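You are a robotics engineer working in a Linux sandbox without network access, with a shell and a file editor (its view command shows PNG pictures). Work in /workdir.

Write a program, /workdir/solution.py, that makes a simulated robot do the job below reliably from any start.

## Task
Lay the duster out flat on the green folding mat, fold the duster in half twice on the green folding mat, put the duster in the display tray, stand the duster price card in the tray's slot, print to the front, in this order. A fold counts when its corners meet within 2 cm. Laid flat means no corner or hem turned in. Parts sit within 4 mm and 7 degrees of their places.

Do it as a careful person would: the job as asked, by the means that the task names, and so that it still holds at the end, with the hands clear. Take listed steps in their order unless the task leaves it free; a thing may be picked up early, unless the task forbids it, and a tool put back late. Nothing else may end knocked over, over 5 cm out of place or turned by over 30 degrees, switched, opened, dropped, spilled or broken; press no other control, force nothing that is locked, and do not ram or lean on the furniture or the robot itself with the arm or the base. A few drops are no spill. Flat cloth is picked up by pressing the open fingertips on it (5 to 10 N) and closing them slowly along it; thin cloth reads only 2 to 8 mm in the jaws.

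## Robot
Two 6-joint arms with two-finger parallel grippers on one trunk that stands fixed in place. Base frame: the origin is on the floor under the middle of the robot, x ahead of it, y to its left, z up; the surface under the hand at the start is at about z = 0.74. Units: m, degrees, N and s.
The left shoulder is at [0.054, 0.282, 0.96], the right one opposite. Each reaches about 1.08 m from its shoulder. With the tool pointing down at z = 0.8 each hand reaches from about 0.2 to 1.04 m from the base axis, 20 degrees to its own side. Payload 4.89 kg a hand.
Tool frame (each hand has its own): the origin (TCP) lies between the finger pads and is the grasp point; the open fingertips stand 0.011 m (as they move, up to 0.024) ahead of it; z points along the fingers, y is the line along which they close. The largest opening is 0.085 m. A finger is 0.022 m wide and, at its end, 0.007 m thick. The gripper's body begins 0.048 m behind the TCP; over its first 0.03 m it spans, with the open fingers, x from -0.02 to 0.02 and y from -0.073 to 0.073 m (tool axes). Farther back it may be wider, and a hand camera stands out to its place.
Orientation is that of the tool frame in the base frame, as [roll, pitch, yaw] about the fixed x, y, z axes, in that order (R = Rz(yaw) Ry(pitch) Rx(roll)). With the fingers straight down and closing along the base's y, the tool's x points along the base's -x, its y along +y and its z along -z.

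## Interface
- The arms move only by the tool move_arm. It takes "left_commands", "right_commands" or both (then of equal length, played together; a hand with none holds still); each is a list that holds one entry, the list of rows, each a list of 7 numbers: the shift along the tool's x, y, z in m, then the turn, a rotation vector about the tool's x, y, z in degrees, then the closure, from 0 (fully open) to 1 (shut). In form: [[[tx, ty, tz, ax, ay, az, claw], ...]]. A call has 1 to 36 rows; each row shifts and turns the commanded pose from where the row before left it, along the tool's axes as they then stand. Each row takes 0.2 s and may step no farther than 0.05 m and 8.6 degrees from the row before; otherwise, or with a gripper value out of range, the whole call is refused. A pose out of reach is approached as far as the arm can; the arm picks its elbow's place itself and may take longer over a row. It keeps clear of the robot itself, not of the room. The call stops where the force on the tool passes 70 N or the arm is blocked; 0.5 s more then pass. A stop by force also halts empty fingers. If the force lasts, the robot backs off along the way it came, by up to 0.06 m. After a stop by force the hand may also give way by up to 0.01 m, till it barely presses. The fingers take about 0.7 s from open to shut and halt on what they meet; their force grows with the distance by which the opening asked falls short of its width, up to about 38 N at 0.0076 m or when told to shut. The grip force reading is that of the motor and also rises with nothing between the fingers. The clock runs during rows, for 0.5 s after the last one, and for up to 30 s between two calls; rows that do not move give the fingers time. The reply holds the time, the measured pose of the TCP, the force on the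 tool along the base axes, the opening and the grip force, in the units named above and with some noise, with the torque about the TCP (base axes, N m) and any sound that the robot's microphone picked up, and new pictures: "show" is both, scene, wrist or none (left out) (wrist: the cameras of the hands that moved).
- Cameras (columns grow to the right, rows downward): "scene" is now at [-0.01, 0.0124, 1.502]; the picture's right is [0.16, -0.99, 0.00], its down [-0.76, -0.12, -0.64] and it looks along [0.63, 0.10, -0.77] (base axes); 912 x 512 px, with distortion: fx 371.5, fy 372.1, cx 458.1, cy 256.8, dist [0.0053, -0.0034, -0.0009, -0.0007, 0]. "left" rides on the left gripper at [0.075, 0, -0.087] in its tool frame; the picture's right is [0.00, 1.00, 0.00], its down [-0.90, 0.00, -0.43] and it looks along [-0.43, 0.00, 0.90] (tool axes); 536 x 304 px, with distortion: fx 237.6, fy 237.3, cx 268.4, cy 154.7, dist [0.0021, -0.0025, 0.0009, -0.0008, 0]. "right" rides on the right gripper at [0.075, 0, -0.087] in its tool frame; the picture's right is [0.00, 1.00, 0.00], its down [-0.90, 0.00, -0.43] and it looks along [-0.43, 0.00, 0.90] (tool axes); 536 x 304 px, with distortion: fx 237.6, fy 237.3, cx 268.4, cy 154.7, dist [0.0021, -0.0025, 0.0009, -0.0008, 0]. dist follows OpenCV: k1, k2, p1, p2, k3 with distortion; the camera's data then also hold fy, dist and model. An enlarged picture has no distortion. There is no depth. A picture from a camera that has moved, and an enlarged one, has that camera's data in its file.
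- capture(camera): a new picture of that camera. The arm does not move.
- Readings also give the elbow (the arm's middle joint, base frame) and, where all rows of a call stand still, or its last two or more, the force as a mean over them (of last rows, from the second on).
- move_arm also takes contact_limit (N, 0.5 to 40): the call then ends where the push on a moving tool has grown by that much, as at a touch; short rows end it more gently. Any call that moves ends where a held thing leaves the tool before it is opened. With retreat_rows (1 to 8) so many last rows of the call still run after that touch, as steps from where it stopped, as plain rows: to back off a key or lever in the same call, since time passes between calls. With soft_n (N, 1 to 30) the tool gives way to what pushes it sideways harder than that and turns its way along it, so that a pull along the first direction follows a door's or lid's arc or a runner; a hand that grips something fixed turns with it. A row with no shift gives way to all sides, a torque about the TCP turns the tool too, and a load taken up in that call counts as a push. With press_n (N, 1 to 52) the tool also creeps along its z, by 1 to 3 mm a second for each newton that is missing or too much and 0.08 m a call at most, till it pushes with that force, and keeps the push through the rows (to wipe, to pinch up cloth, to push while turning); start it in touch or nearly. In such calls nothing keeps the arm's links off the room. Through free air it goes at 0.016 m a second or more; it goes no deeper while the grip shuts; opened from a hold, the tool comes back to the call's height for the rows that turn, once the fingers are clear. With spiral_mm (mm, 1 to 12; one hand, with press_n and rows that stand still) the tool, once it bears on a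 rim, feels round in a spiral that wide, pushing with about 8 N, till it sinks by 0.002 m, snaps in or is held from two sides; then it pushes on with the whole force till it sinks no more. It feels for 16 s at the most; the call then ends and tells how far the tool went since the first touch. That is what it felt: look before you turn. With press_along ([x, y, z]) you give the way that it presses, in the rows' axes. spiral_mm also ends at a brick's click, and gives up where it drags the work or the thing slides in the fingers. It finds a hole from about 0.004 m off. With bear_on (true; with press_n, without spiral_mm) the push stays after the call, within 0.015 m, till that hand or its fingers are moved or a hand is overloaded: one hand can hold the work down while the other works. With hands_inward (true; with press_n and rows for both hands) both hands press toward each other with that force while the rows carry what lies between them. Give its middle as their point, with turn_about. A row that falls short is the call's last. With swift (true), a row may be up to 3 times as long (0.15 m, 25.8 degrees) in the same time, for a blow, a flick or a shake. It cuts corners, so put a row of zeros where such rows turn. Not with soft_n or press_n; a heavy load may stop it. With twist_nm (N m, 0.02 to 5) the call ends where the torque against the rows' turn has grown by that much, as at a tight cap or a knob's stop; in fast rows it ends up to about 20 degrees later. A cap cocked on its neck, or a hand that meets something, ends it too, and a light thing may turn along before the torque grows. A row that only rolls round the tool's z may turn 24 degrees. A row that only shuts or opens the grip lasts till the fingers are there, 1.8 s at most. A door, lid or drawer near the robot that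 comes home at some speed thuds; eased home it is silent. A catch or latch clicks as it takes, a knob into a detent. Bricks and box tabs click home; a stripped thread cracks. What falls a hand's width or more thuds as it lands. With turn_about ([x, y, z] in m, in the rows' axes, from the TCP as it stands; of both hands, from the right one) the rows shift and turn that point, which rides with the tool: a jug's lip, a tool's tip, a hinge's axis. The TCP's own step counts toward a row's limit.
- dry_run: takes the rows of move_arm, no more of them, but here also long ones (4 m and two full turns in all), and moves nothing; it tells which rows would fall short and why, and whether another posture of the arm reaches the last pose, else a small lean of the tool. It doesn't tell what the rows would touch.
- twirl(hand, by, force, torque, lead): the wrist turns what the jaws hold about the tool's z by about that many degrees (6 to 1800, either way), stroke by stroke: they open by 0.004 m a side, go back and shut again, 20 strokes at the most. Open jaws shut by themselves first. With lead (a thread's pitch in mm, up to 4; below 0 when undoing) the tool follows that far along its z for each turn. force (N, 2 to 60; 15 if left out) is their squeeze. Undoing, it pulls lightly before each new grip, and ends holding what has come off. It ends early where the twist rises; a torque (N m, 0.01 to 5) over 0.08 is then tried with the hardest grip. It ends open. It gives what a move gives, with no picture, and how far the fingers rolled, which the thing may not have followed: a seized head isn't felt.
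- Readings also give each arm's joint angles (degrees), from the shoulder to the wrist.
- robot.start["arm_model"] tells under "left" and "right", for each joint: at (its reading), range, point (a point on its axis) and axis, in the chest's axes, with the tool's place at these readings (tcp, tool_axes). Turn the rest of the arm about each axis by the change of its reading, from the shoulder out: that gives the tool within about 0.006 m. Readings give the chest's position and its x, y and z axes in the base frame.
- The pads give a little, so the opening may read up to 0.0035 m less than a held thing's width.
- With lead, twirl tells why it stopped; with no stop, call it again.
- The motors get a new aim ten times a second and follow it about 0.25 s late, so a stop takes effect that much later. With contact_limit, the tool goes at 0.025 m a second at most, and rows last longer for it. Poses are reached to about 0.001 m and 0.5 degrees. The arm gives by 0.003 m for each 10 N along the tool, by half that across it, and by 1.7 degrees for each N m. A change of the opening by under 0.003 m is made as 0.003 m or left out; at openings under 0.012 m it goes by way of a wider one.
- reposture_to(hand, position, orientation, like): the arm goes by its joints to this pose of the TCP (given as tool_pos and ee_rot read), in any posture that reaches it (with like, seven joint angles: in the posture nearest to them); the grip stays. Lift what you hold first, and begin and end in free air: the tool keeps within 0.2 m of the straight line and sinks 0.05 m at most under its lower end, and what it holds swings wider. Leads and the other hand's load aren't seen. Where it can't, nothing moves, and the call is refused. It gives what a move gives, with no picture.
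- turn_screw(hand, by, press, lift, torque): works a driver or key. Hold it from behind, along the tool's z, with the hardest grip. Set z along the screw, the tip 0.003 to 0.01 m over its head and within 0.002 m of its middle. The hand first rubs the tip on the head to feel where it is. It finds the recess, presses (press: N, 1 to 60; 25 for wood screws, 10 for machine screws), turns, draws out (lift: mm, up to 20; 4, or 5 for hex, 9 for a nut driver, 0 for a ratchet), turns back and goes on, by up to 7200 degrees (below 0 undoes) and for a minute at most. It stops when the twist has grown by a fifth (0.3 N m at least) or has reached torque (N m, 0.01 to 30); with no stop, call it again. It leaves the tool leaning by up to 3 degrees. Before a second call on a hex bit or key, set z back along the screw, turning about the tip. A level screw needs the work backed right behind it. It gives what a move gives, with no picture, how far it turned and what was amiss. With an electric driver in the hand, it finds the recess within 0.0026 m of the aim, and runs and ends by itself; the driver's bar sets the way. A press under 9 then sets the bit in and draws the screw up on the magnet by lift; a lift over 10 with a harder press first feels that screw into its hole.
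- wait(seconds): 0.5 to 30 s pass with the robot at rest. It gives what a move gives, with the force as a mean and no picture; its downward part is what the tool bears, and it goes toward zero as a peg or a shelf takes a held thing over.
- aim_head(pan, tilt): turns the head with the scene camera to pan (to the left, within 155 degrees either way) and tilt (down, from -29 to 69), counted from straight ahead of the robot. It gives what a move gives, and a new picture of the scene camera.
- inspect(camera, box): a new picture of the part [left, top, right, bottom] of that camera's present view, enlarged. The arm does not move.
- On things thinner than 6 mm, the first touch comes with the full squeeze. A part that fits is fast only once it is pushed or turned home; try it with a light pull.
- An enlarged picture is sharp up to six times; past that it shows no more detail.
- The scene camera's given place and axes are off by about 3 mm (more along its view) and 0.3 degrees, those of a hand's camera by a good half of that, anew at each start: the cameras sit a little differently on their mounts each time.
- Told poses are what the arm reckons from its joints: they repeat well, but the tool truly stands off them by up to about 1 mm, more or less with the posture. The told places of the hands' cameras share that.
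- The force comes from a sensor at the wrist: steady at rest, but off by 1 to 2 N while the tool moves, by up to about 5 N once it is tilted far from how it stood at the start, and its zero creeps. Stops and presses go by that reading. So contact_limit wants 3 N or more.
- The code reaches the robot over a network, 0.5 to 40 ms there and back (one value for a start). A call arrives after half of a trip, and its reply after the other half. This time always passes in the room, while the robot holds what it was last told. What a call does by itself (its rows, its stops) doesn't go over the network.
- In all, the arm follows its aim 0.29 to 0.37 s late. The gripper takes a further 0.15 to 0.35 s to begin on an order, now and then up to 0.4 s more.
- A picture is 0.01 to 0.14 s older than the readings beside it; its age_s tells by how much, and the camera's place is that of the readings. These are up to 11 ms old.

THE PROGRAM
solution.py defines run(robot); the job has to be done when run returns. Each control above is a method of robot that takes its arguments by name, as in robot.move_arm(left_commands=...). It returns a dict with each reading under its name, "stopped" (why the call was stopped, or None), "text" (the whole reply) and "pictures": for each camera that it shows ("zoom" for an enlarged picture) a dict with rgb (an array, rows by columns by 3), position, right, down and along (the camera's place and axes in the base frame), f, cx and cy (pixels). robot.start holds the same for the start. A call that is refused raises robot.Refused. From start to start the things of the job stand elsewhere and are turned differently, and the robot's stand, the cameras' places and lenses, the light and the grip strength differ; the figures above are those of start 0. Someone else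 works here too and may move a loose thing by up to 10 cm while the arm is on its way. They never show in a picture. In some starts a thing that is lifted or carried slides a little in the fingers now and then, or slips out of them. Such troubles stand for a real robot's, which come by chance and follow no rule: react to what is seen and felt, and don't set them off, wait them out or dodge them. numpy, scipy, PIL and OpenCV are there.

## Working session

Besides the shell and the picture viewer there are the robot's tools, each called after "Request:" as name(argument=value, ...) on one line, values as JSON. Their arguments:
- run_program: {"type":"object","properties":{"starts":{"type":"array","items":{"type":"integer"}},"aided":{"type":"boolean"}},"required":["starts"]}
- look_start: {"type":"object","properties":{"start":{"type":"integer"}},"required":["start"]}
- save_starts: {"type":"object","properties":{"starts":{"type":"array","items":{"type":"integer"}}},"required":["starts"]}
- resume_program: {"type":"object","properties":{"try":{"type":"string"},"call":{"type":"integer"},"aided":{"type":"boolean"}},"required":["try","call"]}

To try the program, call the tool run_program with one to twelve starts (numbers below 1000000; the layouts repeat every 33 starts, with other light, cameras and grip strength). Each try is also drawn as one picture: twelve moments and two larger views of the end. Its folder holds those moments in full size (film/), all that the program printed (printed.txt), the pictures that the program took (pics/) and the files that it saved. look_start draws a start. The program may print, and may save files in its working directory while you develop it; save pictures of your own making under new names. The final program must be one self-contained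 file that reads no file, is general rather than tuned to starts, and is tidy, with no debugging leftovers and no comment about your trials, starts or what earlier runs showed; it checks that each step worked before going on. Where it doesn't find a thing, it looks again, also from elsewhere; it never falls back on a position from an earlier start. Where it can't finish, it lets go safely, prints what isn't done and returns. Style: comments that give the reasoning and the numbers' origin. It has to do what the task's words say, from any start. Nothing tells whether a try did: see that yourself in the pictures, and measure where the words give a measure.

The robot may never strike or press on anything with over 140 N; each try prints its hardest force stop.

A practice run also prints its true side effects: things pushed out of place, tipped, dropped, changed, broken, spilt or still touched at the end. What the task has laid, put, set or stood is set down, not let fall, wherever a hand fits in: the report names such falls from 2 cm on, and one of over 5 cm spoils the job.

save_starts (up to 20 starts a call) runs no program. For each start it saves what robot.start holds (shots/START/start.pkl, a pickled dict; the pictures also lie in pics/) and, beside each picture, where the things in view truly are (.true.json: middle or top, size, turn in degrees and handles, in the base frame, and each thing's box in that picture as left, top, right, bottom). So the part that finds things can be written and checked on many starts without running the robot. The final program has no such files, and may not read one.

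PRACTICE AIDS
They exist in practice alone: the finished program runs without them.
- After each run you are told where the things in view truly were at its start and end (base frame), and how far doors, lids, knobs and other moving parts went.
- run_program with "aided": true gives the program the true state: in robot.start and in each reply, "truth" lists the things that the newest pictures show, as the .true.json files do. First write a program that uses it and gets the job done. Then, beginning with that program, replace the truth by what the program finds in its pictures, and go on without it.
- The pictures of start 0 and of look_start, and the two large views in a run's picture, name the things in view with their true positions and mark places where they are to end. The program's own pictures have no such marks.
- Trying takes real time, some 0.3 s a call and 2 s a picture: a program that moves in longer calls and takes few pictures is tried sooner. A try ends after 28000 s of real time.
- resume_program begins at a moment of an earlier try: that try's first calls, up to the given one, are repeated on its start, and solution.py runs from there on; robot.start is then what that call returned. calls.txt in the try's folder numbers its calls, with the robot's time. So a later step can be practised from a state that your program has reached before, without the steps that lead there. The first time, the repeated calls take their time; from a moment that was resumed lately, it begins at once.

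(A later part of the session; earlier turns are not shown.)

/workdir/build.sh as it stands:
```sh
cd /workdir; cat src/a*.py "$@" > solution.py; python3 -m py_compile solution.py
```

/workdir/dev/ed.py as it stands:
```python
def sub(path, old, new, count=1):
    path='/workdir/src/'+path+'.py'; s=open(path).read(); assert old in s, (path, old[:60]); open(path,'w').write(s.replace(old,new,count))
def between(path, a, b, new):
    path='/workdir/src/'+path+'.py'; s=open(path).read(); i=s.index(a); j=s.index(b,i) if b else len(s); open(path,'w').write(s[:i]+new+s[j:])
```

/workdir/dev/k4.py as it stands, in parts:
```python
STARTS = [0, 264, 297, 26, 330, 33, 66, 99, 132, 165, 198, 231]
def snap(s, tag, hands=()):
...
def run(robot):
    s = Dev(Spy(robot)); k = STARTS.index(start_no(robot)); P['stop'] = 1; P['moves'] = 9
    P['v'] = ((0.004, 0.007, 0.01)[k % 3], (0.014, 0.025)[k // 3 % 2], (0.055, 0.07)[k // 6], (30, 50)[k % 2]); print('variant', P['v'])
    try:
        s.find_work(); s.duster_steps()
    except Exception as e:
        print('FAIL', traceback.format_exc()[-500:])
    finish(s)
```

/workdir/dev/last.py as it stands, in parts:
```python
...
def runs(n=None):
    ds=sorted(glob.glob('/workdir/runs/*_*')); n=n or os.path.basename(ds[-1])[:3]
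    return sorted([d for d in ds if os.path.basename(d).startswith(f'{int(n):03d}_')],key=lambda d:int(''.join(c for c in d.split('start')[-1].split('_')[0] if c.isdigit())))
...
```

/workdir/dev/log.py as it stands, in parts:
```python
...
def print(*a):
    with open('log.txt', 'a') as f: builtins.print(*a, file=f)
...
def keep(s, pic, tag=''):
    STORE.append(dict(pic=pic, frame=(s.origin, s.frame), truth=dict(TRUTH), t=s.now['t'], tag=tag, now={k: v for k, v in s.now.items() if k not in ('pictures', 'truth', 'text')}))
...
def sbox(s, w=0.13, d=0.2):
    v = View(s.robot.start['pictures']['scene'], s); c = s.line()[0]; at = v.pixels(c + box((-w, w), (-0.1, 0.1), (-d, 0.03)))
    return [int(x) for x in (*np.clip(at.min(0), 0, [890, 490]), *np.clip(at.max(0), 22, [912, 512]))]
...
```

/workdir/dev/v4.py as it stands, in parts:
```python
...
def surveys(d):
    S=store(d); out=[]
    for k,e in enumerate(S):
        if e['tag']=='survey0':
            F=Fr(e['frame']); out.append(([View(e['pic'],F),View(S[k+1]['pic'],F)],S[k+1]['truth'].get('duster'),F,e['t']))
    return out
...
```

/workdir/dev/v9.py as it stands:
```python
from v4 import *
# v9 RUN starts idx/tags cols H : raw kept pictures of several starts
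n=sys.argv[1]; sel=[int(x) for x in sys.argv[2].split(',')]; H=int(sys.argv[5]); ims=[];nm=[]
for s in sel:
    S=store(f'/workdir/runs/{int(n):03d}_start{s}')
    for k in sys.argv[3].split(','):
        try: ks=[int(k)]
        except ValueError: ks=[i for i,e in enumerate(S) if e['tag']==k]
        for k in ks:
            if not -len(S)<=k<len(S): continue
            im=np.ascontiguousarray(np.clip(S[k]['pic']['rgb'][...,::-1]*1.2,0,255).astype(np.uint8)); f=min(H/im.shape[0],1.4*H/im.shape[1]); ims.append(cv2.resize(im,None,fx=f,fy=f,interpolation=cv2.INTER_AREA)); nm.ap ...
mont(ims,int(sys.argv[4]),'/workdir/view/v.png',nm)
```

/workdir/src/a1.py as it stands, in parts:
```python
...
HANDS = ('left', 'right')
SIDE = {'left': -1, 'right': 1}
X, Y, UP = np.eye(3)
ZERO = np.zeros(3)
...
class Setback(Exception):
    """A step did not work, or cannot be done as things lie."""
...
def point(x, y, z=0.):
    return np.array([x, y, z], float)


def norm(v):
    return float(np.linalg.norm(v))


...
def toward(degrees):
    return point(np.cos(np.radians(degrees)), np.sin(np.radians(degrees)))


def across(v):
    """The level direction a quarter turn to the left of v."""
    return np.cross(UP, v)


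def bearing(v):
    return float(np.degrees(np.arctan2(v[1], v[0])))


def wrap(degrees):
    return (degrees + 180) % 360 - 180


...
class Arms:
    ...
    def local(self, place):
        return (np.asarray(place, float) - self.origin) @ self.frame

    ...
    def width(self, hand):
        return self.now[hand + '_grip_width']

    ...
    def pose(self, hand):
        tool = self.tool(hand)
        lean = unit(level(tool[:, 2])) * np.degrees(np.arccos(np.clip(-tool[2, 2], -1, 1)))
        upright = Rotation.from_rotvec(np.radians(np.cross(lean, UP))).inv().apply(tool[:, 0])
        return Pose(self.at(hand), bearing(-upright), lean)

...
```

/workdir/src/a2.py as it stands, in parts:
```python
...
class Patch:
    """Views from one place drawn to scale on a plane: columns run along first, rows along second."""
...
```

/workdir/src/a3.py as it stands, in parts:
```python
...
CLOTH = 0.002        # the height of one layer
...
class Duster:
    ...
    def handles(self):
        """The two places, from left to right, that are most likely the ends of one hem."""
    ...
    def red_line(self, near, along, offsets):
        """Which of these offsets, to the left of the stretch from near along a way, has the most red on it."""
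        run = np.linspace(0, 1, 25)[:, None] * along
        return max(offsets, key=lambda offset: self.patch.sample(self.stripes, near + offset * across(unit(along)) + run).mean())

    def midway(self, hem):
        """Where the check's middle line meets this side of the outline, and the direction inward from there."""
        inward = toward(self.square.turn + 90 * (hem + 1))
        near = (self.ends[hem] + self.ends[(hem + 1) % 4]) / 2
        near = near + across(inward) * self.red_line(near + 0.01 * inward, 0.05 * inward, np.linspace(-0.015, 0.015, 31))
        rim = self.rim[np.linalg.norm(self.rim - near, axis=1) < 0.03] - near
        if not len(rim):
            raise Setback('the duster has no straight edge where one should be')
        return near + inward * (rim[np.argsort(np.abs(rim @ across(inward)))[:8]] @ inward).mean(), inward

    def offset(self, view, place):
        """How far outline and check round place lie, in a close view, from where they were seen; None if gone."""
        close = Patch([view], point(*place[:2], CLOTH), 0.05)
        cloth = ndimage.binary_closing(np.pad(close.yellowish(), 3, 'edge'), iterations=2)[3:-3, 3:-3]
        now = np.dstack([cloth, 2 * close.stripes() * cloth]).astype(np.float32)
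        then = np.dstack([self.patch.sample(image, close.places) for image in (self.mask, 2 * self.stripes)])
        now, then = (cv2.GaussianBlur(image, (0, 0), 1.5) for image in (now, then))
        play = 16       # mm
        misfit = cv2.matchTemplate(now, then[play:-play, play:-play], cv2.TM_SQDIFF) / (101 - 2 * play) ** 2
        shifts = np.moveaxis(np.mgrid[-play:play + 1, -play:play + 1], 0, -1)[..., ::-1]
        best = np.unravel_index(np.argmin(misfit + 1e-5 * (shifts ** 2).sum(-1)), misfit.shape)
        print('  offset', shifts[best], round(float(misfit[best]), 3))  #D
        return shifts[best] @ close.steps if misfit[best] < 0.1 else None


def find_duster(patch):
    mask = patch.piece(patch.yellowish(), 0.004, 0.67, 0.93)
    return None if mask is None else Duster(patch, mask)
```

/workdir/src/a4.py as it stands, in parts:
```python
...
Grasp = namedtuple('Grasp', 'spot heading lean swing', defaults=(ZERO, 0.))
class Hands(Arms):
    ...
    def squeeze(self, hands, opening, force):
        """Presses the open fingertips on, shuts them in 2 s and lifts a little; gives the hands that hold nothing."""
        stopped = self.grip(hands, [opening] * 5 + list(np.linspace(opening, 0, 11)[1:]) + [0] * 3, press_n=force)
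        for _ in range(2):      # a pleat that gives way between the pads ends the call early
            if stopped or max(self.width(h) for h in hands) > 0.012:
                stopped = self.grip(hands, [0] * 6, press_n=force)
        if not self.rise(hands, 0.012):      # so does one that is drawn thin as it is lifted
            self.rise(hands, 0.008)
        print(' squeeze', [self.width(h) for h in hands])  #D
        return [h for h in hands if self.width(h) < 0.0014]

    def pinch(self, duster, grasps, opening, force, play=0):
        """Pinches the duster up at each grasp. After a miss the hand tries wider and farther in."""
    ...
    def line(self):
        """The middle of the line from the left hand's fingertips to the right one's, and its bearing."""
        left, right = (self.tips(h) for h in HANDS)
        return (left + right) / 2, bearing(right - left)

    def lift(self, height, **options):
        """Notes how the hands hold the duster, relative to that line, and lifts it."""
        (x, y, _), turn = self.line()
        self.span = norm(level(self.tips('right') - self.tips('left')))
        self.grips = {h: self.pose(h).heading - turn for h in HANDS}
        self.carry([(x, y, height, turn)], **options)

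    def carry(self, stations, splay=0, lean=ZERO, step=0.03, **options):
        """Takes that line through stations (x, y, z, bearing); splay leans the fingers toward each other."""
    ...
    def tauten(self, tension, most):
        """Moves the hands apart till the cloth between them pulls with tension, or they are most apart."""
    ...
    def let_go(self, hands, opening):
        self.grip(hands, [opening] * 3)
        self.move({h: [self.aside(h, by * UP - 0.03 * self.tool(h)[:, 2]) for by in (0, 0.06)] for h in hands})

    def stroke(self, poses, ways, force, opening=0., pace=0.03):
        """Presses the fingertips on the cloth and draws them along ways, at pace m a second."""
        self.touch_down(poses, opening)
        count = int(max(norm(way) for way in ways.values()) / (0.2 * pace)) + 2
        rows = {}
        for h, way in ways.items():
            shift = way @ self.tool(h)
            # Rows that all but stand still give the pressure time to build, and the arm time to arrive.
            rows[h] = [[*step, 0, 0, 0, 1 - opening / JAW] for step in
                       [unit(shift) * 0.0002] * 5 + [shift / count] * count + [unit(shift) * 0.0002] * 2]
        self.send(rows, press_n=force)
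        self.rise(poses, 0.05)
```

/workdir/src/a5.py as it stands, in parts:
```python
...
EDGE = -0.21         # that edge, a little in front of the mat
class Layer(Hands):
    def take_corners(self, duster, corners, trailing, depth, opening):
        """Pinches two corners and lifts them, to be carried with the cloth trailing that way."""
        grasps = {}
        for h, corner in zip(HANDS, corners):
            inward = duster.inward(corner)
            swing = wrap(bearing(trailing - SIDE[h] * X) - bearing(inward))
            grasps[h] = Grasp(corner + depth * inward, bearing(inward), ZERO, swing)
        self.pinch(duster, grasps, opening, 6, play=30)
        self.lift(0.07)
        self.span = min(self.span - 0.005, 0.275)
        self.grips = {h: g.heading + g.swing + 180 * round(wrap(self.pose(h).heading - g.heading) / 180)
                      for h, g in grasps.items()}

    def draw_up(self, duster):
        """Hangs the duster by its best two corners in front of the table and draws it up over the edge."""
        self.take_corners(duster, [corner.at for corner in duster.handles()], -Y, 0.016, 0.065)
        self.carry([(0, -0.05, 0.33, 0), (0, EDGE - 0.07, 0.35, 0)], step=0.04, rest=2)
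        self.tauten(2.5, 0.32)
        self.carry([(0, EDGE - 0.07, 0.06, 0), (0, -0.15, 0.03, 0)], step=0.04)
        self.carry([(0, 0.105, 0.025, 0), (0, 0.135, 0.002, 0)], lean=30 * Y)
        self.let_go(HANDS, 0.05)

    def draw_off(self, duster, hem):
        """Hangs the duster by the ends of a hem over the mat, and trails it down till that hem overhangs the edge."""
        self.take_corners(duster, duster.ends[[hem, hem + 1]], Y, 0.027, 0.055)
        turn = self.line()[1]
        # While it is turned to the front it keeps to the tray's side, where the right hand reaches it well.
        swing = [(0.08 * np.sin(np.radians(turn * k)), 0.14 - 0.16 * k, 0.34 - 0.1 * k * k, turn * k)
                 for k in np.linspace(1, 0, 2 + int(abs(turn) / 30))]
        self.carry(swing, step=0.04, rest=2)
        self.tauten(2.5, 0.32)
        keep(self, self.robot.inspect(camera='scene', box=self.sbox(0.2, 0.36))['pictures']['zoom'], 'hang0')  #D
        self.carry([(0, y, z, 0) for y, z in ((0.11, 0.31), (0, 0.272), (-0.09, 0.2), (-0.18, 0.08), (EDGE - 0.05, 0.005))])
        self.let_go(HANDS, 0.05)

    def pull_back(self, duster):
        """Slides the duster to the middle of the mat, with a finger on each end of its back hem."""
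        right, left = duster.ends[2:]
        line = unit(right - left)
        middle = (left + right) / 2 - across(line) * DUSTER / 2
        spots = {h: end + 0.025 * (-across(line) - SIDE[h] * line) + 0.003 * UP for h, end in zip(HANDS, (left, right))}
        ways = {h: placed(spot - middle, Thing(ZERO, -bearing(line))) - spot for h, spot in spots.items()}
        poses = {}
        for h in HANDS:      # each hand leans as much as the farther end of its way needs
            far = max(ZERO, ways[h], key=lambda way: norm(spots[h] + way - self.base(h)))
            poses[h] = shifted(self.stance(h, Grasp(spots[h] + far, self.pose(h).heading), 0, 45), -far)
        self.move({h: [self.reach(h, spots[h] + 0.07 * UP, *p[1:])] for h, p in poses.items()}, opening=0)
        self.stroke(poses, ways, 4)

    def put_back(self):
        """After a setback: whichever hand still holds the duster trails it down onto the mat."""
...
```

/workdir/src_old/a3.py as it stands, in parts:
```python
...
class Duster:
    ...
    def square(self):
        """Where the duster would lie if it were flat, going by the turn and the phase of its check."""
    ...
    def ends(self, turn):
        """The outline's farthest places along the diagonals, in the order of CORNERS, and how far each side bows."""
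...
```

View /workdir/view/v.png

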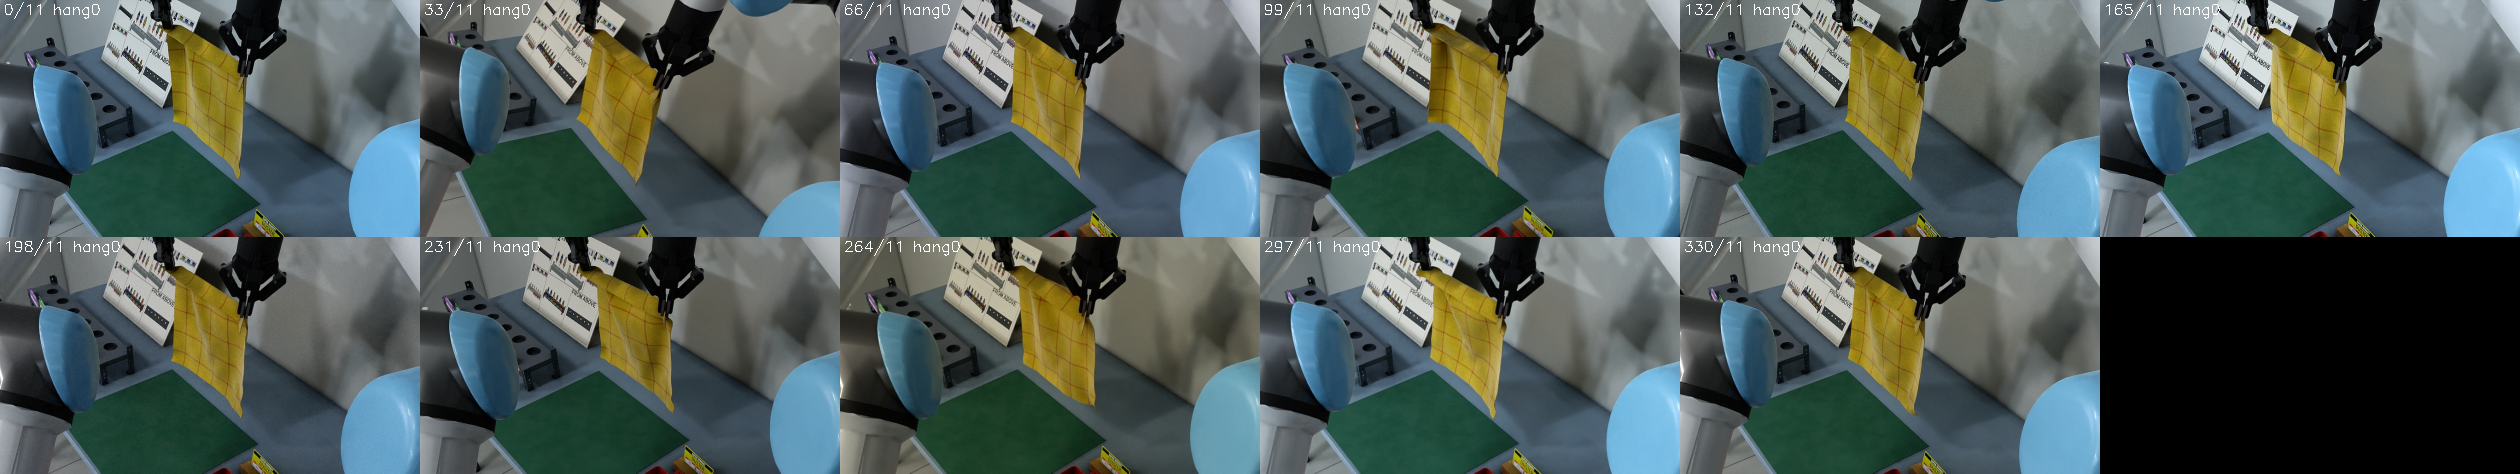

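```bash
cd /workdir/dev; grep -A12 "STEP 1" ../runs/047_start165/log.txt | cut -c1-150; cat > t16.py <<'E'
from ed import *
between('a3', "    def midway(self, hem):", "    def offset(self", '''    def crossing(self, side, share=0.5):
        """Where a red line meets this side of the outline, at about that share of its length; and the way inward."""
        inward = toward(self.square.turn + 90 * (side + 1))
        near = self.ends[side] + share * (self.ends[(side + 1) % 4] - self.ends[side])
        near = near + across(inward) * self.red_line(near + 0.01 * inward, 0.05 * inward, np.linspace(-0.02, 0.02, 41))
        rim = self.rim[np.linalg.norm(self.rim - near, axis=1) < 0.035] - near
        if not len(rim):
            raise Setback('the duster has no straight edge where one should be')
        return near + inward * (rim[np.argsort(np.abs(rim @ across(inward)))[:8]] @ inward).mean(), inward

''')
s=open('/workdir/src/a6.py').read().replace('midway','crossing'); open('/workdir/src/a6.py','w').write(s)
s=open('/workdir/dev/k4.py').read().replace('midway','crossing'); open('/workdir/dev/k4.py','w').write(s)
between('a5', "    def take_corners", "    def pull_back", '''    def draw_up(self, duster):
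        """Hangs the duster by its best two corners in front of the table and draws it up over the edge."""
        grasps = {}
        for h, corner in zip(HANDS, duster.handles()):
            swing = wrap(bearing(-Y - SIDE[h] * X) - bearing(corner.inward))
            grasps[h] = Grasp(corner.at + 0.016 * corner.inward, bearing(corner.inward), ZERO, swing)
        self.pinch(duster, grasps, 0.065, 5, play=30)
        self.lift(0.07)
        self.span = min(self.span - 0.005, 0.275)
        self.grips = {h: g.heading + g.swing + 180 * round(wrap(self.pose(h).heading - g.heading) / 180)
                      for h, g in grasps.items()}
        self.carry([(0, -0.05, 0.33, 0), (0, EDGE - 0.07, 0.35, 0)], step=0.04, rest=2)
        self.tauten(2.5, 0.32)
        self.carry([(0, EDGE - 0.07, 0.06, 0), (0, -0.15, 0.03, 0)], step=0.04)
        self.carry([(0, 0.105, 0.025, 0), (0, 0.135, 0.002, 0)], lean=30 * Y)
        self.let_go(HANDS, 0.05)

    def draw_off(self, duster, hem):
        """Hangs the duster over the mat by the red line next to a hem, and trails it till that hem overhangs the edge."""
        back = toward(duster.square.turn + 90 * (hem + 1))
        edges = {'left': duster.crossing((hem - 1) % 4, 0.89), 'right': duster.crossing(hem + 1, 0.11)}
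        self.pinch(duster, {h: Grasp(edge + 0.014 * inward + P.get('row', 0.005) * back + CLOTH * UP, bearing(inward), ZERO, -90 * hem)
                            for h, (edge, inward) in edges.items()}, 0.055, 7)
        self.lift(0.05)
        turn = self.line()[1]
        # While it is turned to the front it keeps to the tray's side, where the right hand reaches it well.
        swing = [(0.08 * np.sin(np.radians(turn * k)), 0.14 - 0.16 * k, 0.3 - 0.08 * k * k, turn * k)
                 for k in np.linspace(1, 0, 2 + int(abs(turn) / 30))]
        self.carry(swing, step=0.04, rest=2)
        self.tauten(P.get('tense', 2), self.span + 0.02)
        keep(self, self.robot.inspect(camera='scene', box=self.sbox(0.2, 0.36))['pictures']['zoom'], 'hang0')  #D
        # The lower hem touches at a height of 0.25 m. It is dragged from then on: pushed down, it would turn under.
        dz = P.get('dz', 0)
        self.carry([(0, y, z, 0) for y, z in ((0.12, 0.262 + dz), (0, 0.225 + dz), (-0.09, 0.16), (-0.17, 0.07), (EDGE - 0.02, 0.01))])
        self.let_go(HANDS, 0.05)

''')
sub('a4', "count = int(max(norm(way) for way in ways.values()) / (0.2 * pace)) + 2", "count = min(int(max(norm(way) for way in ways.values()) / (0.2 * pace)) + 2, 29)")
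sub('a4', "return [h for h in hands if self.width(h) < 0.0014]", "return [h for h in hands if self.width(h) < 0.0011]")
E
python3 t16.py
python3 - <<'E'
s=open('/workdir/dev/k4.py').read()
s=s.replace("print('variant', P['v'])","P['row'] = (0.005, -0.017)[k // 2 % 2]; P['dz'] = 0.022 * (k // 2 % 2); print('variant', P['v'], P['row'])")
s=s.replace("[0, 264, 297, 26, 330, 33, 66, 99, 132, 165, 198, 231]","[0, 2, 3, 26, 32, 33, 66, 99, 5, 165, 27, 231]")
open('/workdir/dev/k4.py','w').write(s)
E
cat > t17.py <<'E'
from v4 import *
ims=[]
for d in runs('47')[:6]+runs('46')[:6]:
    Q=surveys(d); v,t,F,tt=Q[1]; u=find_duster(Patch(v, point(0, 0.03, CLOTH), 0.32)); c=F.local(t['own_corners'])
    o=[]
    for e,i in (u.crossing(3,0.89),u.crossing(1,0.11)): o.append(round(np.linalg.norm(c-e,axis=1).min()*1000))
    if len(Q)>3:
        v,t,F,tt=Q[3]; u=find_duster(Patch(v, point(0, 0.03, CLOTH), 0.32)); c=F.local(t['own_corners'])
        for e,i in (u.crossing(0,0.89),u.crossing(2,0.11)): o.append(round(np.linalg.norm(c-e,axis=1).min()*1000))
    print(o,end=' ')
E
python3 t17.py; cd ..; sh build.sh dev/log.py dev/k4.py
```

```text
STEP 1
 stance ('right', 180, array([-10.,   0.]))
  offset [6 2] 0.0
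  MOVE stopped in row 1 (right hand): the held thing left the tool; the commanded pose is now the
 squeeze [0.0]
 squeeze [0.004]
 squeeze [0.0, 0.004]
Setback: the duster slipped from the fingers
SURVEY 29 call 92 t 222.3 folds None area 0.21 at [85 63] 16.0 sides [112 137 121 133] bows [19 30 15 10] | open 0.2 top 57 true [77 22 63 86]
END t 222.3 real 698
[41, 39] [33, 36, 30, 50] [37, 36] [38, 37] [37, 37] [40, 38] [40, 39, 39, 39] [29, 36, 39, 39] [36, 35, 39, 40] [39, 37, 39, 45] [38, 37, 39, 40] [41, 39, 38, 42] 
```

```bash
cd /workdir/dev; python3 v9.py 47 165 ridge,taken 2 300
```

```text
(no output)
```

View /workdir/view/v.png

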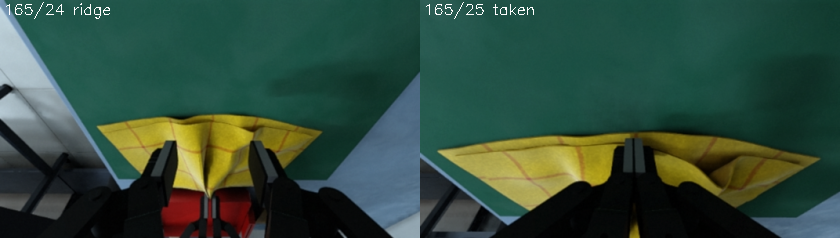

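```bash
cd /workdir; ls; wc -l src/* dev/k*.py; cat build.sh; cat dev/k4.py
```

```text
__pycache__
build.sh
dev
lg.sh
pics
runs
shots
solution.py
src
src_old
start0
view
  237 src/a1.py
  128 src/a2.py
   70 src/a2b.py
  140 src/a3.py
  224 src/a4.py
   82 src/a5.py
  102 src/a6.py
  118 src/a7.py
   37 src/a8.py
   10 dev/k1.py
    9 dev/k2.py
    9 dev/k3.py
   41 dev/k4.py
    5 dev/keys.py
 1212 total
cd /workdir; cat src/a*.py "$@" > solution.py; python3 -m py_compile solution.py
STARTS = [0, 2, 3, 26, 32, 33, 66, 99, 5, 165, 27, 231]
def snap(s, tag, hands=()):
    for h in hands: keep(s, s.robot.capture(camera=h)['pictures'][h], tag + h[0])
    keep(s, s.robot.inspect(camera='scene', box=s.sbox())['pictures']['zoom'], tag)
class Dev(Job):
    def fold_again(self, duster):
        (edge, inward), (loop, _) = duster.crossing(LEFT), duster.crossing(RIGHT)
        inward = unit(loop - edge); z, d, ro, roll = P['v']; h = 0.04; press = 0
        opening = 0.05
        spot = edge + d * inward + z * UP
        pose = self.stance('left', Grasp(spot, bearing(inward), 18 * inward), opening)
        self.move({'left': [shifted(pose, 0.09 * UP - 0.06 * inward)]}, opening=opening)
        self.pinch(duster, {'right': Grasp(loop - 0.005 * inward + 0.005 * UP, bearing(-inward), -10 * inward)}, ro, 7)
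        L = 0.155; top = edge + np.sqrt(L ** 2 - h ** 2) * inward + (h - 0.008) * UP
        self.move({'right': [self.reach('right', top, self.pose('right').heading, -25 * inward)]}, step=0.015, rest=1)
        keep(self, self.robot.capture(camera='left')['pictures']['left'], 'ridge')
        if press:
            self.touch_down({'left': pose}, opening); self.squeeze(['left'], opening, 4)
        else:
            pose = on_tips(spot, pose.heading, pose.lean)
            self.touch_down({'left': pose}, opening); self.grip(['left'], list(np.linspace(opening, 0, 8)) + [0] * 3)
        print(' squeeze', [self.width(x) for x in HANDS])
        keep(self, self.robot.capture(camera='left')['pictures']['left'], 'taken')
        span = norm(self.tips('left') - self.tips('right')); (x, y, _), turn = self.line()
        self.grips = {x: self.pose(x).heading - turn for x in HANDS}; self.span = span - 0.004
        self.carry([(x, y, max(h, 0.06), turn)], 18, step=0.015)
        self.tauten(1.2, self.span + 0.02)
        for x in HANDS: keep(self, self.robot.capture(camera=x)['pictures'][x], 'lift2')
        (x, y, _), turn = self.line()
        start = point(0.095 + d / 2 - 0.005, 0.12)
        self.carry([(x, y, HANG, turn), (*start[:2], HANG, 0)], 18, step=0.025, rest=3)
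        snap(self, 'hang2')
        self.drape(start, 0, start[1] + 0.093, 0.012, 0.025, 18, roll)
def run(robot):
    s = Dev(Spy(robot)); k = STARTS.index(start_no(robot)); P['stop'] = 1; P['moves'] = 9
    P['v'] = ((0.004, 0.007, 0.01)[k % 3], (0.014, 0.025)[k // 3 % 2], (0.055, 0.07)[k // 6], (30, 50)[k % 2]); P['row'] = (0.005, -0.017)[k // 2 % 2]; P['dz'] = 0.022 * (k // 2 % 2); print('variant', P['v'], P['row'])
    try:
        s.find_work(); s.duster_steps()
    except Exception as e:
        print('FAIL', traceback.format_exc()[-500:])
    finish(s)
```

```bash
cd /workdir; cat src/a1*.py src/a4*.py
```

```text
import re
from collections import namedtuple

import cv2
import numpy as np
from scipy import ndimage, optimize
from scipy.spatial.transform import Rotation

HANDS = ('left', 'right')
SIDE = {'left': -1, 'right': 1}
X, Y, UP = np.eye(3)
ZERO = np.zeros(3)
JAW = 0.085          # largest opening
MAT_TOP = 0.742      # the given table height and the 2 mm mat
MAT = np.array([0.40, 0.39])


class Setback(Exception):
    """A step did not work, or cannot be done as things lie."""


# ---------------------------------------------------------------- geometry

def point(x, y, z=0.):
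    return np.array([x, y, z], float)


def norm(v):
    return float(np.linalg.norm(v))


def unit(v):
    return np.asarray(v, float) / max(norm(v), 1e-9)


def level(v):
    return point(v[0], v[1])


def toward(degrees):
    return point(np.cos(np.radians(degrees)), np.sin(np.radians(degrees)))


def across(v):
    """The level direction a quarter turn to the left of v."""
    return np.cross(UP, v)


def bearing(v):
    return float(np.degrees(np.arctan2(v[1], v[0])))


def wrap(degrees):
    return (degrees + 180) % 360 - 180


# A place of a hand: the TCP, the bearing that its camera looks along (the fingers close across it),
# and the lean, a level vector in degrees that points the way the fingertips lean.
Pose = namedtuple('Pose', 'at heading lean', defaults=(ZERO,))
CAMERA = point(0.075, 0, -0.087)     # in the tool frame, as given


def axes(pose):
    swing = Rotation.from_rotvec(np.radians(np.cross(pose.lean, UP)))
    return (swing * Rotation.from_euler('z', pose.heading, degrees=True)).as_matrix() @ np.diag([-1., 1., -1.])


def shifted(pose, by):
    return pose._replace(at=pose.at + by)


def tip_length(opening):
    """How far the fingertips stand ahead of the TCP: they swing forward as they close."""
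    return float(np.interp(opening, [0, 0.03, 0.04, 0.06, JAW], [0.024, 0.0235, 0.0225, 0.019, 0.011]))


def to_tips(tool, opening):
    """From the TCP to the spot under the middle of the fingertips, at the height of their lowest edge."""
    edge = 0.011 * abs(tool[2, 0]) + (0.007 + opening / 2) * abs(tool[2, 1])
    return tip_length(opening) * tool[:, 2] - edge * UP


def on_tips(spot, heading, lean=ZERO, opening=0.):
    return Pose(spot - to_tips(axes(Pose(spot, heading, lean)), opening), heading, lean)


def hand_balls(pose, opening):
    """The hand as balls (middles, radii): fingers, links, knuckles, body, camera and wrist."""
    half = opening / 2
    balls = [(0, side * y, z, r) for side in (-1, 1) for y, z, r in
             ((half + 0.002, 0.008, 0.013), (half + 0.012, -0.022, 0.018), (0.043 + half / 4, -0.063, 0.022))]
    balls = np.array(balls + [(0, 0, -0.1, 0.042), (0, 0, -0.16, 0.042), (*CAMERA, 0.03), (0, 0, -0.24, 0.06)])
    return pose.at + balls[:, :3] @ axes(pose).T, balls[:, 3]


# ---------------------------------------------------------------- moving

class Arms:
    """Readings and moves in a work frame, which is set on the mat once that is found."""

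    def __init__(self, robot):
        self.robot = robot
        self.now = robot.start
        self.origin, self.frame = MAT_TOP * UP, np.eye(3)
        self.closure = {h: float(np.clip(1 - self.width(h) / JAW, 0, 1)) for h in HANDS}

    def local(self, place):
        return (np.asarray(place, float) - self.origin) @ self.frame

    def base(self, hand):
        return self.local(np.add(self.robot.start['chest position'], self.robot.start['arm_model'][hand]['point'][0]))

    def at(self, hand):
        return self.local(self.now[hand + '_tool_pos'])

    def tool(self, hand):
        return self.frame.T @ Rotation.from_euler('xyz', self.now[hand + '_ee_rot'], degrees=True).as_matrix()

    def force(self, hand):
        return np.array(self.now[hand + '_contact_force'], float) @ self.frame

    def width(self, hand):
        return self.now[hand + '_grip_width']

    def holds(self, hand):
        """Empty jaws read 0; a single layer of cloth or the card reads 1.3 mm or more."""
        return self.closure[hand] == 1 and self.width(hand) > 0.0007

    def tips(self, hand):
        return self.at(hand) + to_tips(self.tool(hand), self.width(hand))

    def pose(self, hand):
        tool = self.tool(hand)
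        lean = unit(level(tool[:, 2])) * np.degrees(np.arccos(np.clip(-tool[2, 2], -1, 1)))
        upright = Rotation.from_rotvec(np.radians(np.cross(lean, UP))).inv().apply(tool[:, 0])
        return Pose(self.at(hand), bearing(-upright), lean)

    # The link lengths below are read off robot.start['arm_model'].

    def plane(self, hand, pose):
        """The wrist's middle, and the bearing of the plane that the long links swing in, 0.134 m beside it."""
        wrist = pose.at - 0.242 * axes(pose)[:, 2] - self.base(hand)
        return wrist, bearing(wrist) - SIDE[hand] * np.degrees(np.arcsin(0.134 / max(norm(wrist[:2]), 0.2)))

    def reaches(self, hand, pose):
        """The two long links span 0.817 m; 2 cm are kept in hand, as a straight elbow follows badly."""
        wrist, plane = self.plane(hand, pose)
        normal = toward(plane + 90)
        span = wrist + 0.1 * unit(np.cross(normal, axes(pose)[:, 2]))
        return norm(span - (span @ normal) * normal) < 0.797

    def twist(self, hand, pose):
        """About the reading of the last joint, which stops at 175 degrees either way."""
        return wrap(pose.heading - self.plane(hand, pose)[1])

    def reach(self, hand, spot, heading, lean=ZERO, opening=0., square=False, most=55):
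        """The fingertips on spot, leaning away from the shoulder no more than it takes to get there.

        With square the lean stays across the closing line, so that both fingers stand equally low."""
        out = unit(level(spot - self.base(hand)))
        if square:
            out = toward(heading) * np.sign(out @ toward(heading))
        for extra in np.arange(0, 90, 1.5):
            pose = on_tips(spot, heading, lean + extra * out, opening)
            if norm(pose.lean) > most:
                break
            if self.reaches(hand, pose):
                return pose
        raise Setback(f'a place is out of the {hand} hand\'s reach')

    def rows(self, ways, step):
        """Rows that lead the hands through their lists of poses in step, and the row that ends each leg."""
        now = {h: self.pose(h) for h in ways}
        rows, ends = {h: [] for h in ways}, []
        for leg in zip(*ways.values()):
            goal = dict(zip(ways, leg))
            turn = {h: wrap(goal[h].heading - now[h].heading) for h in ways}
            for h in ways:      # the long way round where the short one would run into the joint's stop
                turn[h] += 360 * round((self.twist(h, goal[h]) - self.twist(h, now[h]) - turn[h]) / 360)
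            count = 1 + int(max(max(norm(goal[h].at - now[h].at) / step,
                                    np.hypot(turn[h], norm(goal[h].lean - now[h].lean)) / 8) for h in ways))
            for h in ways:
                a, b = now[h], goal[h]
                track = [axes(Pose(None, a.heading + turn[h] * k, a.lean + (b.lean - a.lean) * k))
                         for k in np.linspace(0, 1, count + 1)]
                rows[h] += [[*(p.T @ (b.at - a.at) / count), *Rotation.from_matrix(p.T @ q).as_rotvec(degrees=True)]
                            for p, q in zip(track, track[1:])]
            now = goal
            ends.append(len(rows[h]))
        return rows, ends

    def send(self, rows, **options):
        commands = {h + '_commands': [[[float(x) for x in row] for row in rows[h]]] for h in rows}
        self.now = self.robot.move_arm(**commands, **options)
        for h in rows:
            self.closure[h] = rows[h][-1][6]
        for k in self.now:  #D
            if 'reach' in k: print('  REACH', k[:5], self.now[k])  #D
        return self.now['stopped']

    def move(self, ways, step=0.045, opening=None, rest=0, **options):
        """Takes each hand through its poses; tells whether all got to the last one."""
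        rows, ends = self.rows(ways, step)
        for h in ways:
            closure = self.closure[h] if opening is None else 1 - opening / JAW
            rows[h] = [row + [closure] for row in rows[h] + [[0.] * 6] * rest]
        for first in range(0, ends[-1] + rest, 36):
            stopped = self.send({h: rows[h][first:first + 36] for h in ways}, **options)
            if stopped:
                print('  MOVE', stopped[:90])  #D
                return False
        miss = max(norm(self.at(h) - ways[h][-1].at) for h in ways)  #D
        if miss > 0.006: print('  MISS', round(miss, 3), list(ways))  #D
        return all(norm(self.at(h) - ways[h][-1].at) < 0.012 for h in ways)

    def grip(self, hands, openings, **options):
        """Runs the jaws through these openings. The hair of a shift keeps each row at 0.2 s."""
        return self.send({h: [[0.0004 * (-1) ** k, 0, 0, 0, 0, 0, 1 - opening / JAW]
                              for k, opening in enumerate(openings)] for h in hands}, **options)

    def aside(self, hand, by):
        """The present pose, shifted, and leaning more if it must."""
        return self.reach(hand, self.tips(hand) + by, *self.pose(hand)[1:], self.width(hand), most=70)

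    def rise(self, hands, by, **options):
        return self.move({h: [self.aside(h, by * UP)] for h in hands}, **options)

    def gaze(self, hand, target, distance, heading, lean=ZERO):
        """The pose whose camera has target at this distance, in the part of its picture that the fingers leave free."""
        out = unit(level(target - self.base(hand)))
        sight = unit([-0.29, 0, 1])      # in the tool frame: midway between the picture's top and the fingertips
        for extra in np.arange(0, 45, 2.):
            pose = Pose(target, heading, lean + extra * out)
            pose = shifted(pose, -axes(pose) @ (CAMERA + distance * sight))
            if self.reaches(hand, pose):
                break
        return pose


# ---------------------------------------------------------------- looking round, and the hands' basic moves

Grasp = namedtuple('Grasp', 'spot heading lean swing', defaults=(ZERO, 0.))


class Hands(Arms):
    def __init__(self, robot):
        super().__init__(robot)
        self.tray = self.stand = None
        self.span, self.grips = 0., {}
        self.mount = {}      # each hand's camera in its tool frame
        for h in HANDS:
            view = View(robot.start['pictures'][h], self)
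            view.eye, view.axes = (view.eye - self.at(h)) @ self.tool(h), view.axes @ self.tool(h)
            self.mount[h] = view

    def zoom(self, hand, places):
        """An enlarged view of these places from the hand's camera."""
        camera = self.mount[hand]
        at = camera.pixels((np.asarray(places) - self.at(hand)) @ self.tool(hand))
        size = np.array(camera.rgb.shape[1::-1])
        low = np.clip(at.min(0), 0, size - 20)
        high = np.clip(at.max(0), low + 20, size)
        picture = self.robot.inspect(camera=hand, box=[int(x) for x in (*low, *high)])['pictures']['zoom']
        keep(self, picture)  #D
        return View(picture, self)

    def shown(self, hand):
        keep(self, self.now['pictures'][hand])  #D
        return View(self.now['pictures'][hand], self)

    def set_frame(self, middle, turn):
        self.origin = self.origin + self.frame @ middle
        self.frame = self.frame @ Rotation.from_euler('z', turn, degrees=True).as_matrix()

    def find_work(self):
        """Sets the work frame on the mat: x toward the tray, y away from the table's front."""
        picture = self.robot.start['pictures']['scene']
        for pan in (0, -35, 35, -70, 70, None):
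            mat = find_mat(View(picture, self), point(0.65, 0), (0.6, 1.0))
            if mat or pan is None:
                break
            # The hands may be in the way, so they are drawn back before the head looks round.
            self.move({h: [Pose(point(0.35, -SIDE[h] * 0.5, 0.35), -SIDE[h] * 30)] for h in HANDS})
            picture = self.robot.aim_head(pan=pan, tilt=45)['pictures']['scene']
        if not mat:
            raise Setback('the green mat is nowhere to be seen')
        self.set_frame(*mat)
        self.near, self.far = sorted(HANDS, key=lambda h: norm(self.base(h)))
        self.look_out(show='wrist')
        mat = find_mat(self.shown(self.near), ZERO, 0.5)
        print('mat', mat)  #D
        if mat and norm(mat[0]) < 0.03:
            self.set_frame(*mat)

    def facing(self, hand, place):
        """The side of the mat that the hand looks along when it looks away from its shoulder."""
        return 90 * round(bearing(place - self.base(hand)) / 90)

    def look_out(self, **options):
        """One hand goes high over the mat and the other over the tray's side of it, leaning clear of the first."""
        mat, side = point(0, 0.01), point(0.32, 0.03)
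        lean = ZERO if self.far == 'right' else 25 * Y
        self.move({self.near: [self.gaze(self.near, mat, 0.58, self.facing(self.near, mat))],
                   self.far: [self.gaze(self.far, side, 0.55, self.facing(self.far, side), lean)]},
                  opening=JAW, rest=1, **options)

    def survey(self):
        """Finds the duster, and notes where tray and card stand are now."""
        self.look_out()
        beside = [self.zoom(self.far, box((0.08, 0.52), (-0.25, 0.38), (0,)))]
        self.tray = find_tray(beside, point(0.33, 0)) or self.tray
        self.stand = find_stand(beside, point(0.33, 0.1)) or self.stand
        # Two halves, one after the other along the picture's short side, give about 1 mm a pixel.
        along = toward(self.facing(self.near, ZERO))
        views = [self.zoom(self.near, placed(box(part, (-0.25, 0.25), (0,)), Thing(ZERO, bearing(along))))
                 for part in ((-0.24, 0.04), (0.03, 0.33))]
        duster = find_duster(Patch(views, point(0, 0.03, CLOTH), 0.32))
        seen(self, duster, views)  #D
        if duster is None:
            raise Setback('the duster is not on the mat')
        return duster

    def clearance(self, pose, opening):
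        """The hand's distance from tray, card and stand, and from the goods beyond the mat's other side."""
        middles, radii = hand_balls(pose, opening)
        blocks = [(Thing(point(-0.46, 0), 0), point(0.2, 0.6, 0.11))]
        if self.tray:
            slot = Thing(placed(SLOT_BACK * Y, self.tray), self.tray.turn)
            blocks += [(Thing(placed(0.108 * toward(a), self.tray), self.tray.turn + a), point(0.003, 0.11, RIM))
                       for a in (0, 90, 180, 270)] + [(slot, point(0.055, 0.006, SLOT_TOP))]
        if self.stand:
            blocks += [(self.stand, point(0.06, 0.025, STAND_TOP)), (self.stand, point(0.05, 0.003, CARD_TOP))]
        gaps = []
        for thing, half in blocks:
            along = toward(thing.turn)
            outside = np.abs((middles - thing.at) @ np.array([along, across(along), UP]).T) - half
            gaps.append((np.linalg.norm(outside.clip(0), axis=1) - radii).min())
        return min(gaps)

    def stance(self, hand, grasp, opening, play=0):
        """The pose for a grasp: either way round, turned by up to play and tilted as reach and neighbours ask."""
        options = []
        for turn in np.arange(-play, play + 1, 15):
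            for heading in (grasp.heading + turn, grasp.heading + turn + 180):
                for tilt in (0, 10, -10, 20, -20, 30, -30):
                    try:
                        pose = self.reach(hand, grasp.spot, heading, grasp.lean + tilt * toward(heading), opening,
                                          square=opening > 0, most=45)
                    except Setback:
                        continue
                    twist, gap = self.twist(hand, pose), self.clearance(pose, opening)
                    if max(abs(twist), abs(twist + grasp.swing - turn)) < 155 and gap > -0.002:
                        cost = (norm(pose.lean - grasp.lean) + 0.6 * abs(turn) + 3000 * max(0.008 - gap, 0)
                                + 0.02 * abs(twist - self.twist(hand, self.pose(hand))))
                        options.append((cost, len(options), pose))
        if not options:
            raise Setback(f'the {hand} hand cannot get at the duster there')
        return min(options)[2]

    def close_in(self, duster, spots, poses, opening):
        """Hovers over the spots and looks: gives the poses as the close views correct them."""
        self.move({h: [self.reach(h, spots[h] - 0.1 * axes(p)[:, 2] + 0.01 * UP, *p[1:], opening, most=70)]
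                   for h, p in poses.items()}, opening=opening, rest=1, show='wrist')
        offsets = {h: duster.offset(self.shown(h), spots[h]) for h in poses}
        if any(offset is None for offset in offsets.values()):
            raise Setback('the duster no longer lies where it was seen')
        return {h: shifted(poses[h], offsets[h]) for h in poses}

    def touch_down(self, poses, opening):
        """The last rows are short, as the arm cuts corners and the cloth may lie higher than thought."""
        if not self.move({h: [shifted(p, z * UP) for z in (0.03, 0.01, 0)] for h, p in poses.items()}, opening=opening):
            raise Setback('a hand did not get down to the duster')

    def squeeze(self, hands, opening, force):
        """Presses the open fingertips on, shuts them in 2 s and lifts a little; gives the hands that hold nothing."""
        stopped = self.grip(hands, [opening] * 5 + list(np.linspace(opening, 0, 11)[1:]) + [0] * 3, press_n=force)
        for _ in range(2):      # a pleat that gives way between the pads ends the call early
            if stopped or max(self.width(h) for h in hands) > 0.012:
                stopped = self.grip(hands, [0] * 6, press_n=force)
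        if not self.rise(hands, 0.012):      # so does one that is drawn thin as it is lifted
            self.rise(hands, 0.008)
        print(' squeeze', [self.width(h) for h in hands])  #D
        return [h for h in hands if self.width(h) < 0.0011]

    def pinch(self, duster, grasps, opening, force, play=0):
        """Pinches the duster up at each grasp. After a miss the hand tries wider and farther in."""
        poses = {h: self.stance(h, grasp, opening, play) for h, grasp in grasps.items()}
        print(' stance', *[(h, round(p.heading), p.lean[:2].round()) for h, p in poses.items()])  #D
        poses = self.close_in(duster, {h: grasp.spot for h, grasp in grasps.items()}, poses, opening)
        for _ in range(3):
            self.touch_down(poses, opening)
            empty = self.squeeze(list(poses), opening, force)
            if not empty:
                return
            poses = {h: shifted(poses[h], 0.01 * toward(grasps[h].heading) + 0.004 * UP) for h in empty}
            opening = min(opening + 0.01, 0.075)
        raise Setback('the duster could not be pinched up')

    def line(self):
        """The middle of the line from the left hand's fingertips to the right one's, and its bearing."""
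        left, right = (self.tips(h) for h in HANDS)
        return (left + right) / 2, bearing(right - left)

    def lift(self, height, **options):
        """Notes how the hands hold the duster, relative to that line, and lifts it."""
        (x, y, _), turn = self.line()
        self.span = norm(level(self.tips('right') - self.tips('left')))
        self.grips = {h: self.pose(h).heading - turn for h in HANDS}
        self.carry([(x, y, height, turn)], **options)

    def carry(self, stations, splay=0, lean=ZERO, step=0.03, **options):
        """Takes that line through stations (x, y, z, bearing); splay leans the fingers toward each other."""
        arrived = self.move({h: [self.reach(h, point(x, y, z) + SIDE[h] * toward(turn) * self.span / 2, self.grips[h] + turn,
                                            lean - SIDE[h] * splay * toward(turn)) for x, y, z, turn in stations]
                             for h in HANDS}, step, **options)
        if not all(self.holds(h) for h in HANDS):
            raise Setback('the duster slipped from the fingers')
        if not arrived:
            raise Setback('the hands could not follow their way')

    def tauten(self, tension, most):
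        """Moves the hands apart till the cloth between them pulls with tension, or they are most apart."""
        line = unit(level(self.tips('right') - self.tips('left')))

        def pull(more):
            self.move({h: [shifted(self.pose(h), SIDE[h] * line * more / 2)] for h in HANDS}, rest=2)
            trace.append(f"{(self.tips('right') - self.tips('left')) @ line:.3f}:{(self.force('left') - self.force('right')) @ line / 2:.1f}")  #D
            return (self.force('left') - self.force('right')) @ line / 2
        # The readings' zero creeps, so it is taken anew where giving slack no longer lowers them.
        zero = (self.force('left') - self.force('right')) @ line / 2
        for _ in range(4):
            if zero < 0.8:
                break
            before, zero = zero, pull(-0.008)
            if before - zero < 0.5:
                break
        felt = 0.
        for _ in range(16):
            self.span = (self.tips('right') - self.tips('left')) @ line
            if abs(felt - tension) < 0.8 or (felt < tension and self.span > most):
                break
            more = 0.01 if felt < 0.4 else 0.004 if felt < tension else -min(0.001 * (1 + felt - tension), 0.01)
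            felt = pull(more) - zero
        print(' taut', round(zero, 1), *trace); trace.clear()  #D

    def let_go(self, hands, opening):
        self.grip(hands, [opening] * 3)
        self.move({h: [self.aside(h, by * UP - 0.03 * self.tool(h)[:, 2]) for by in (0, 0.06)] for h in hands})

    def stroke(self, poses, ways, force, opening=0., pace=0.03):
        """Presses the fingertips on the cloth and draws them along ways, at pace m a second."""
        self.touch_down(poses, opening)
        count = min(int(max(norm(way) for way in ways.values()) / (0.2 * pace)) + 2, 29)
        rows = {}
        for h, way in ways.items():
            shift = way @ self.tool(h)
            # Rows that all but stand still give the pressure time to build, and the arm time to arrive.
            rows[h] = [[*step, 0, 0, 0, 1 - opening / JAW] for step in
                       [unit(shift) * 0.0002] * 5 + [shift / count] * count + [unit(shift) * 0.0002] * 2]
        self.send(rows, press_n=force)
        self.rise(poses, 0.05)
```

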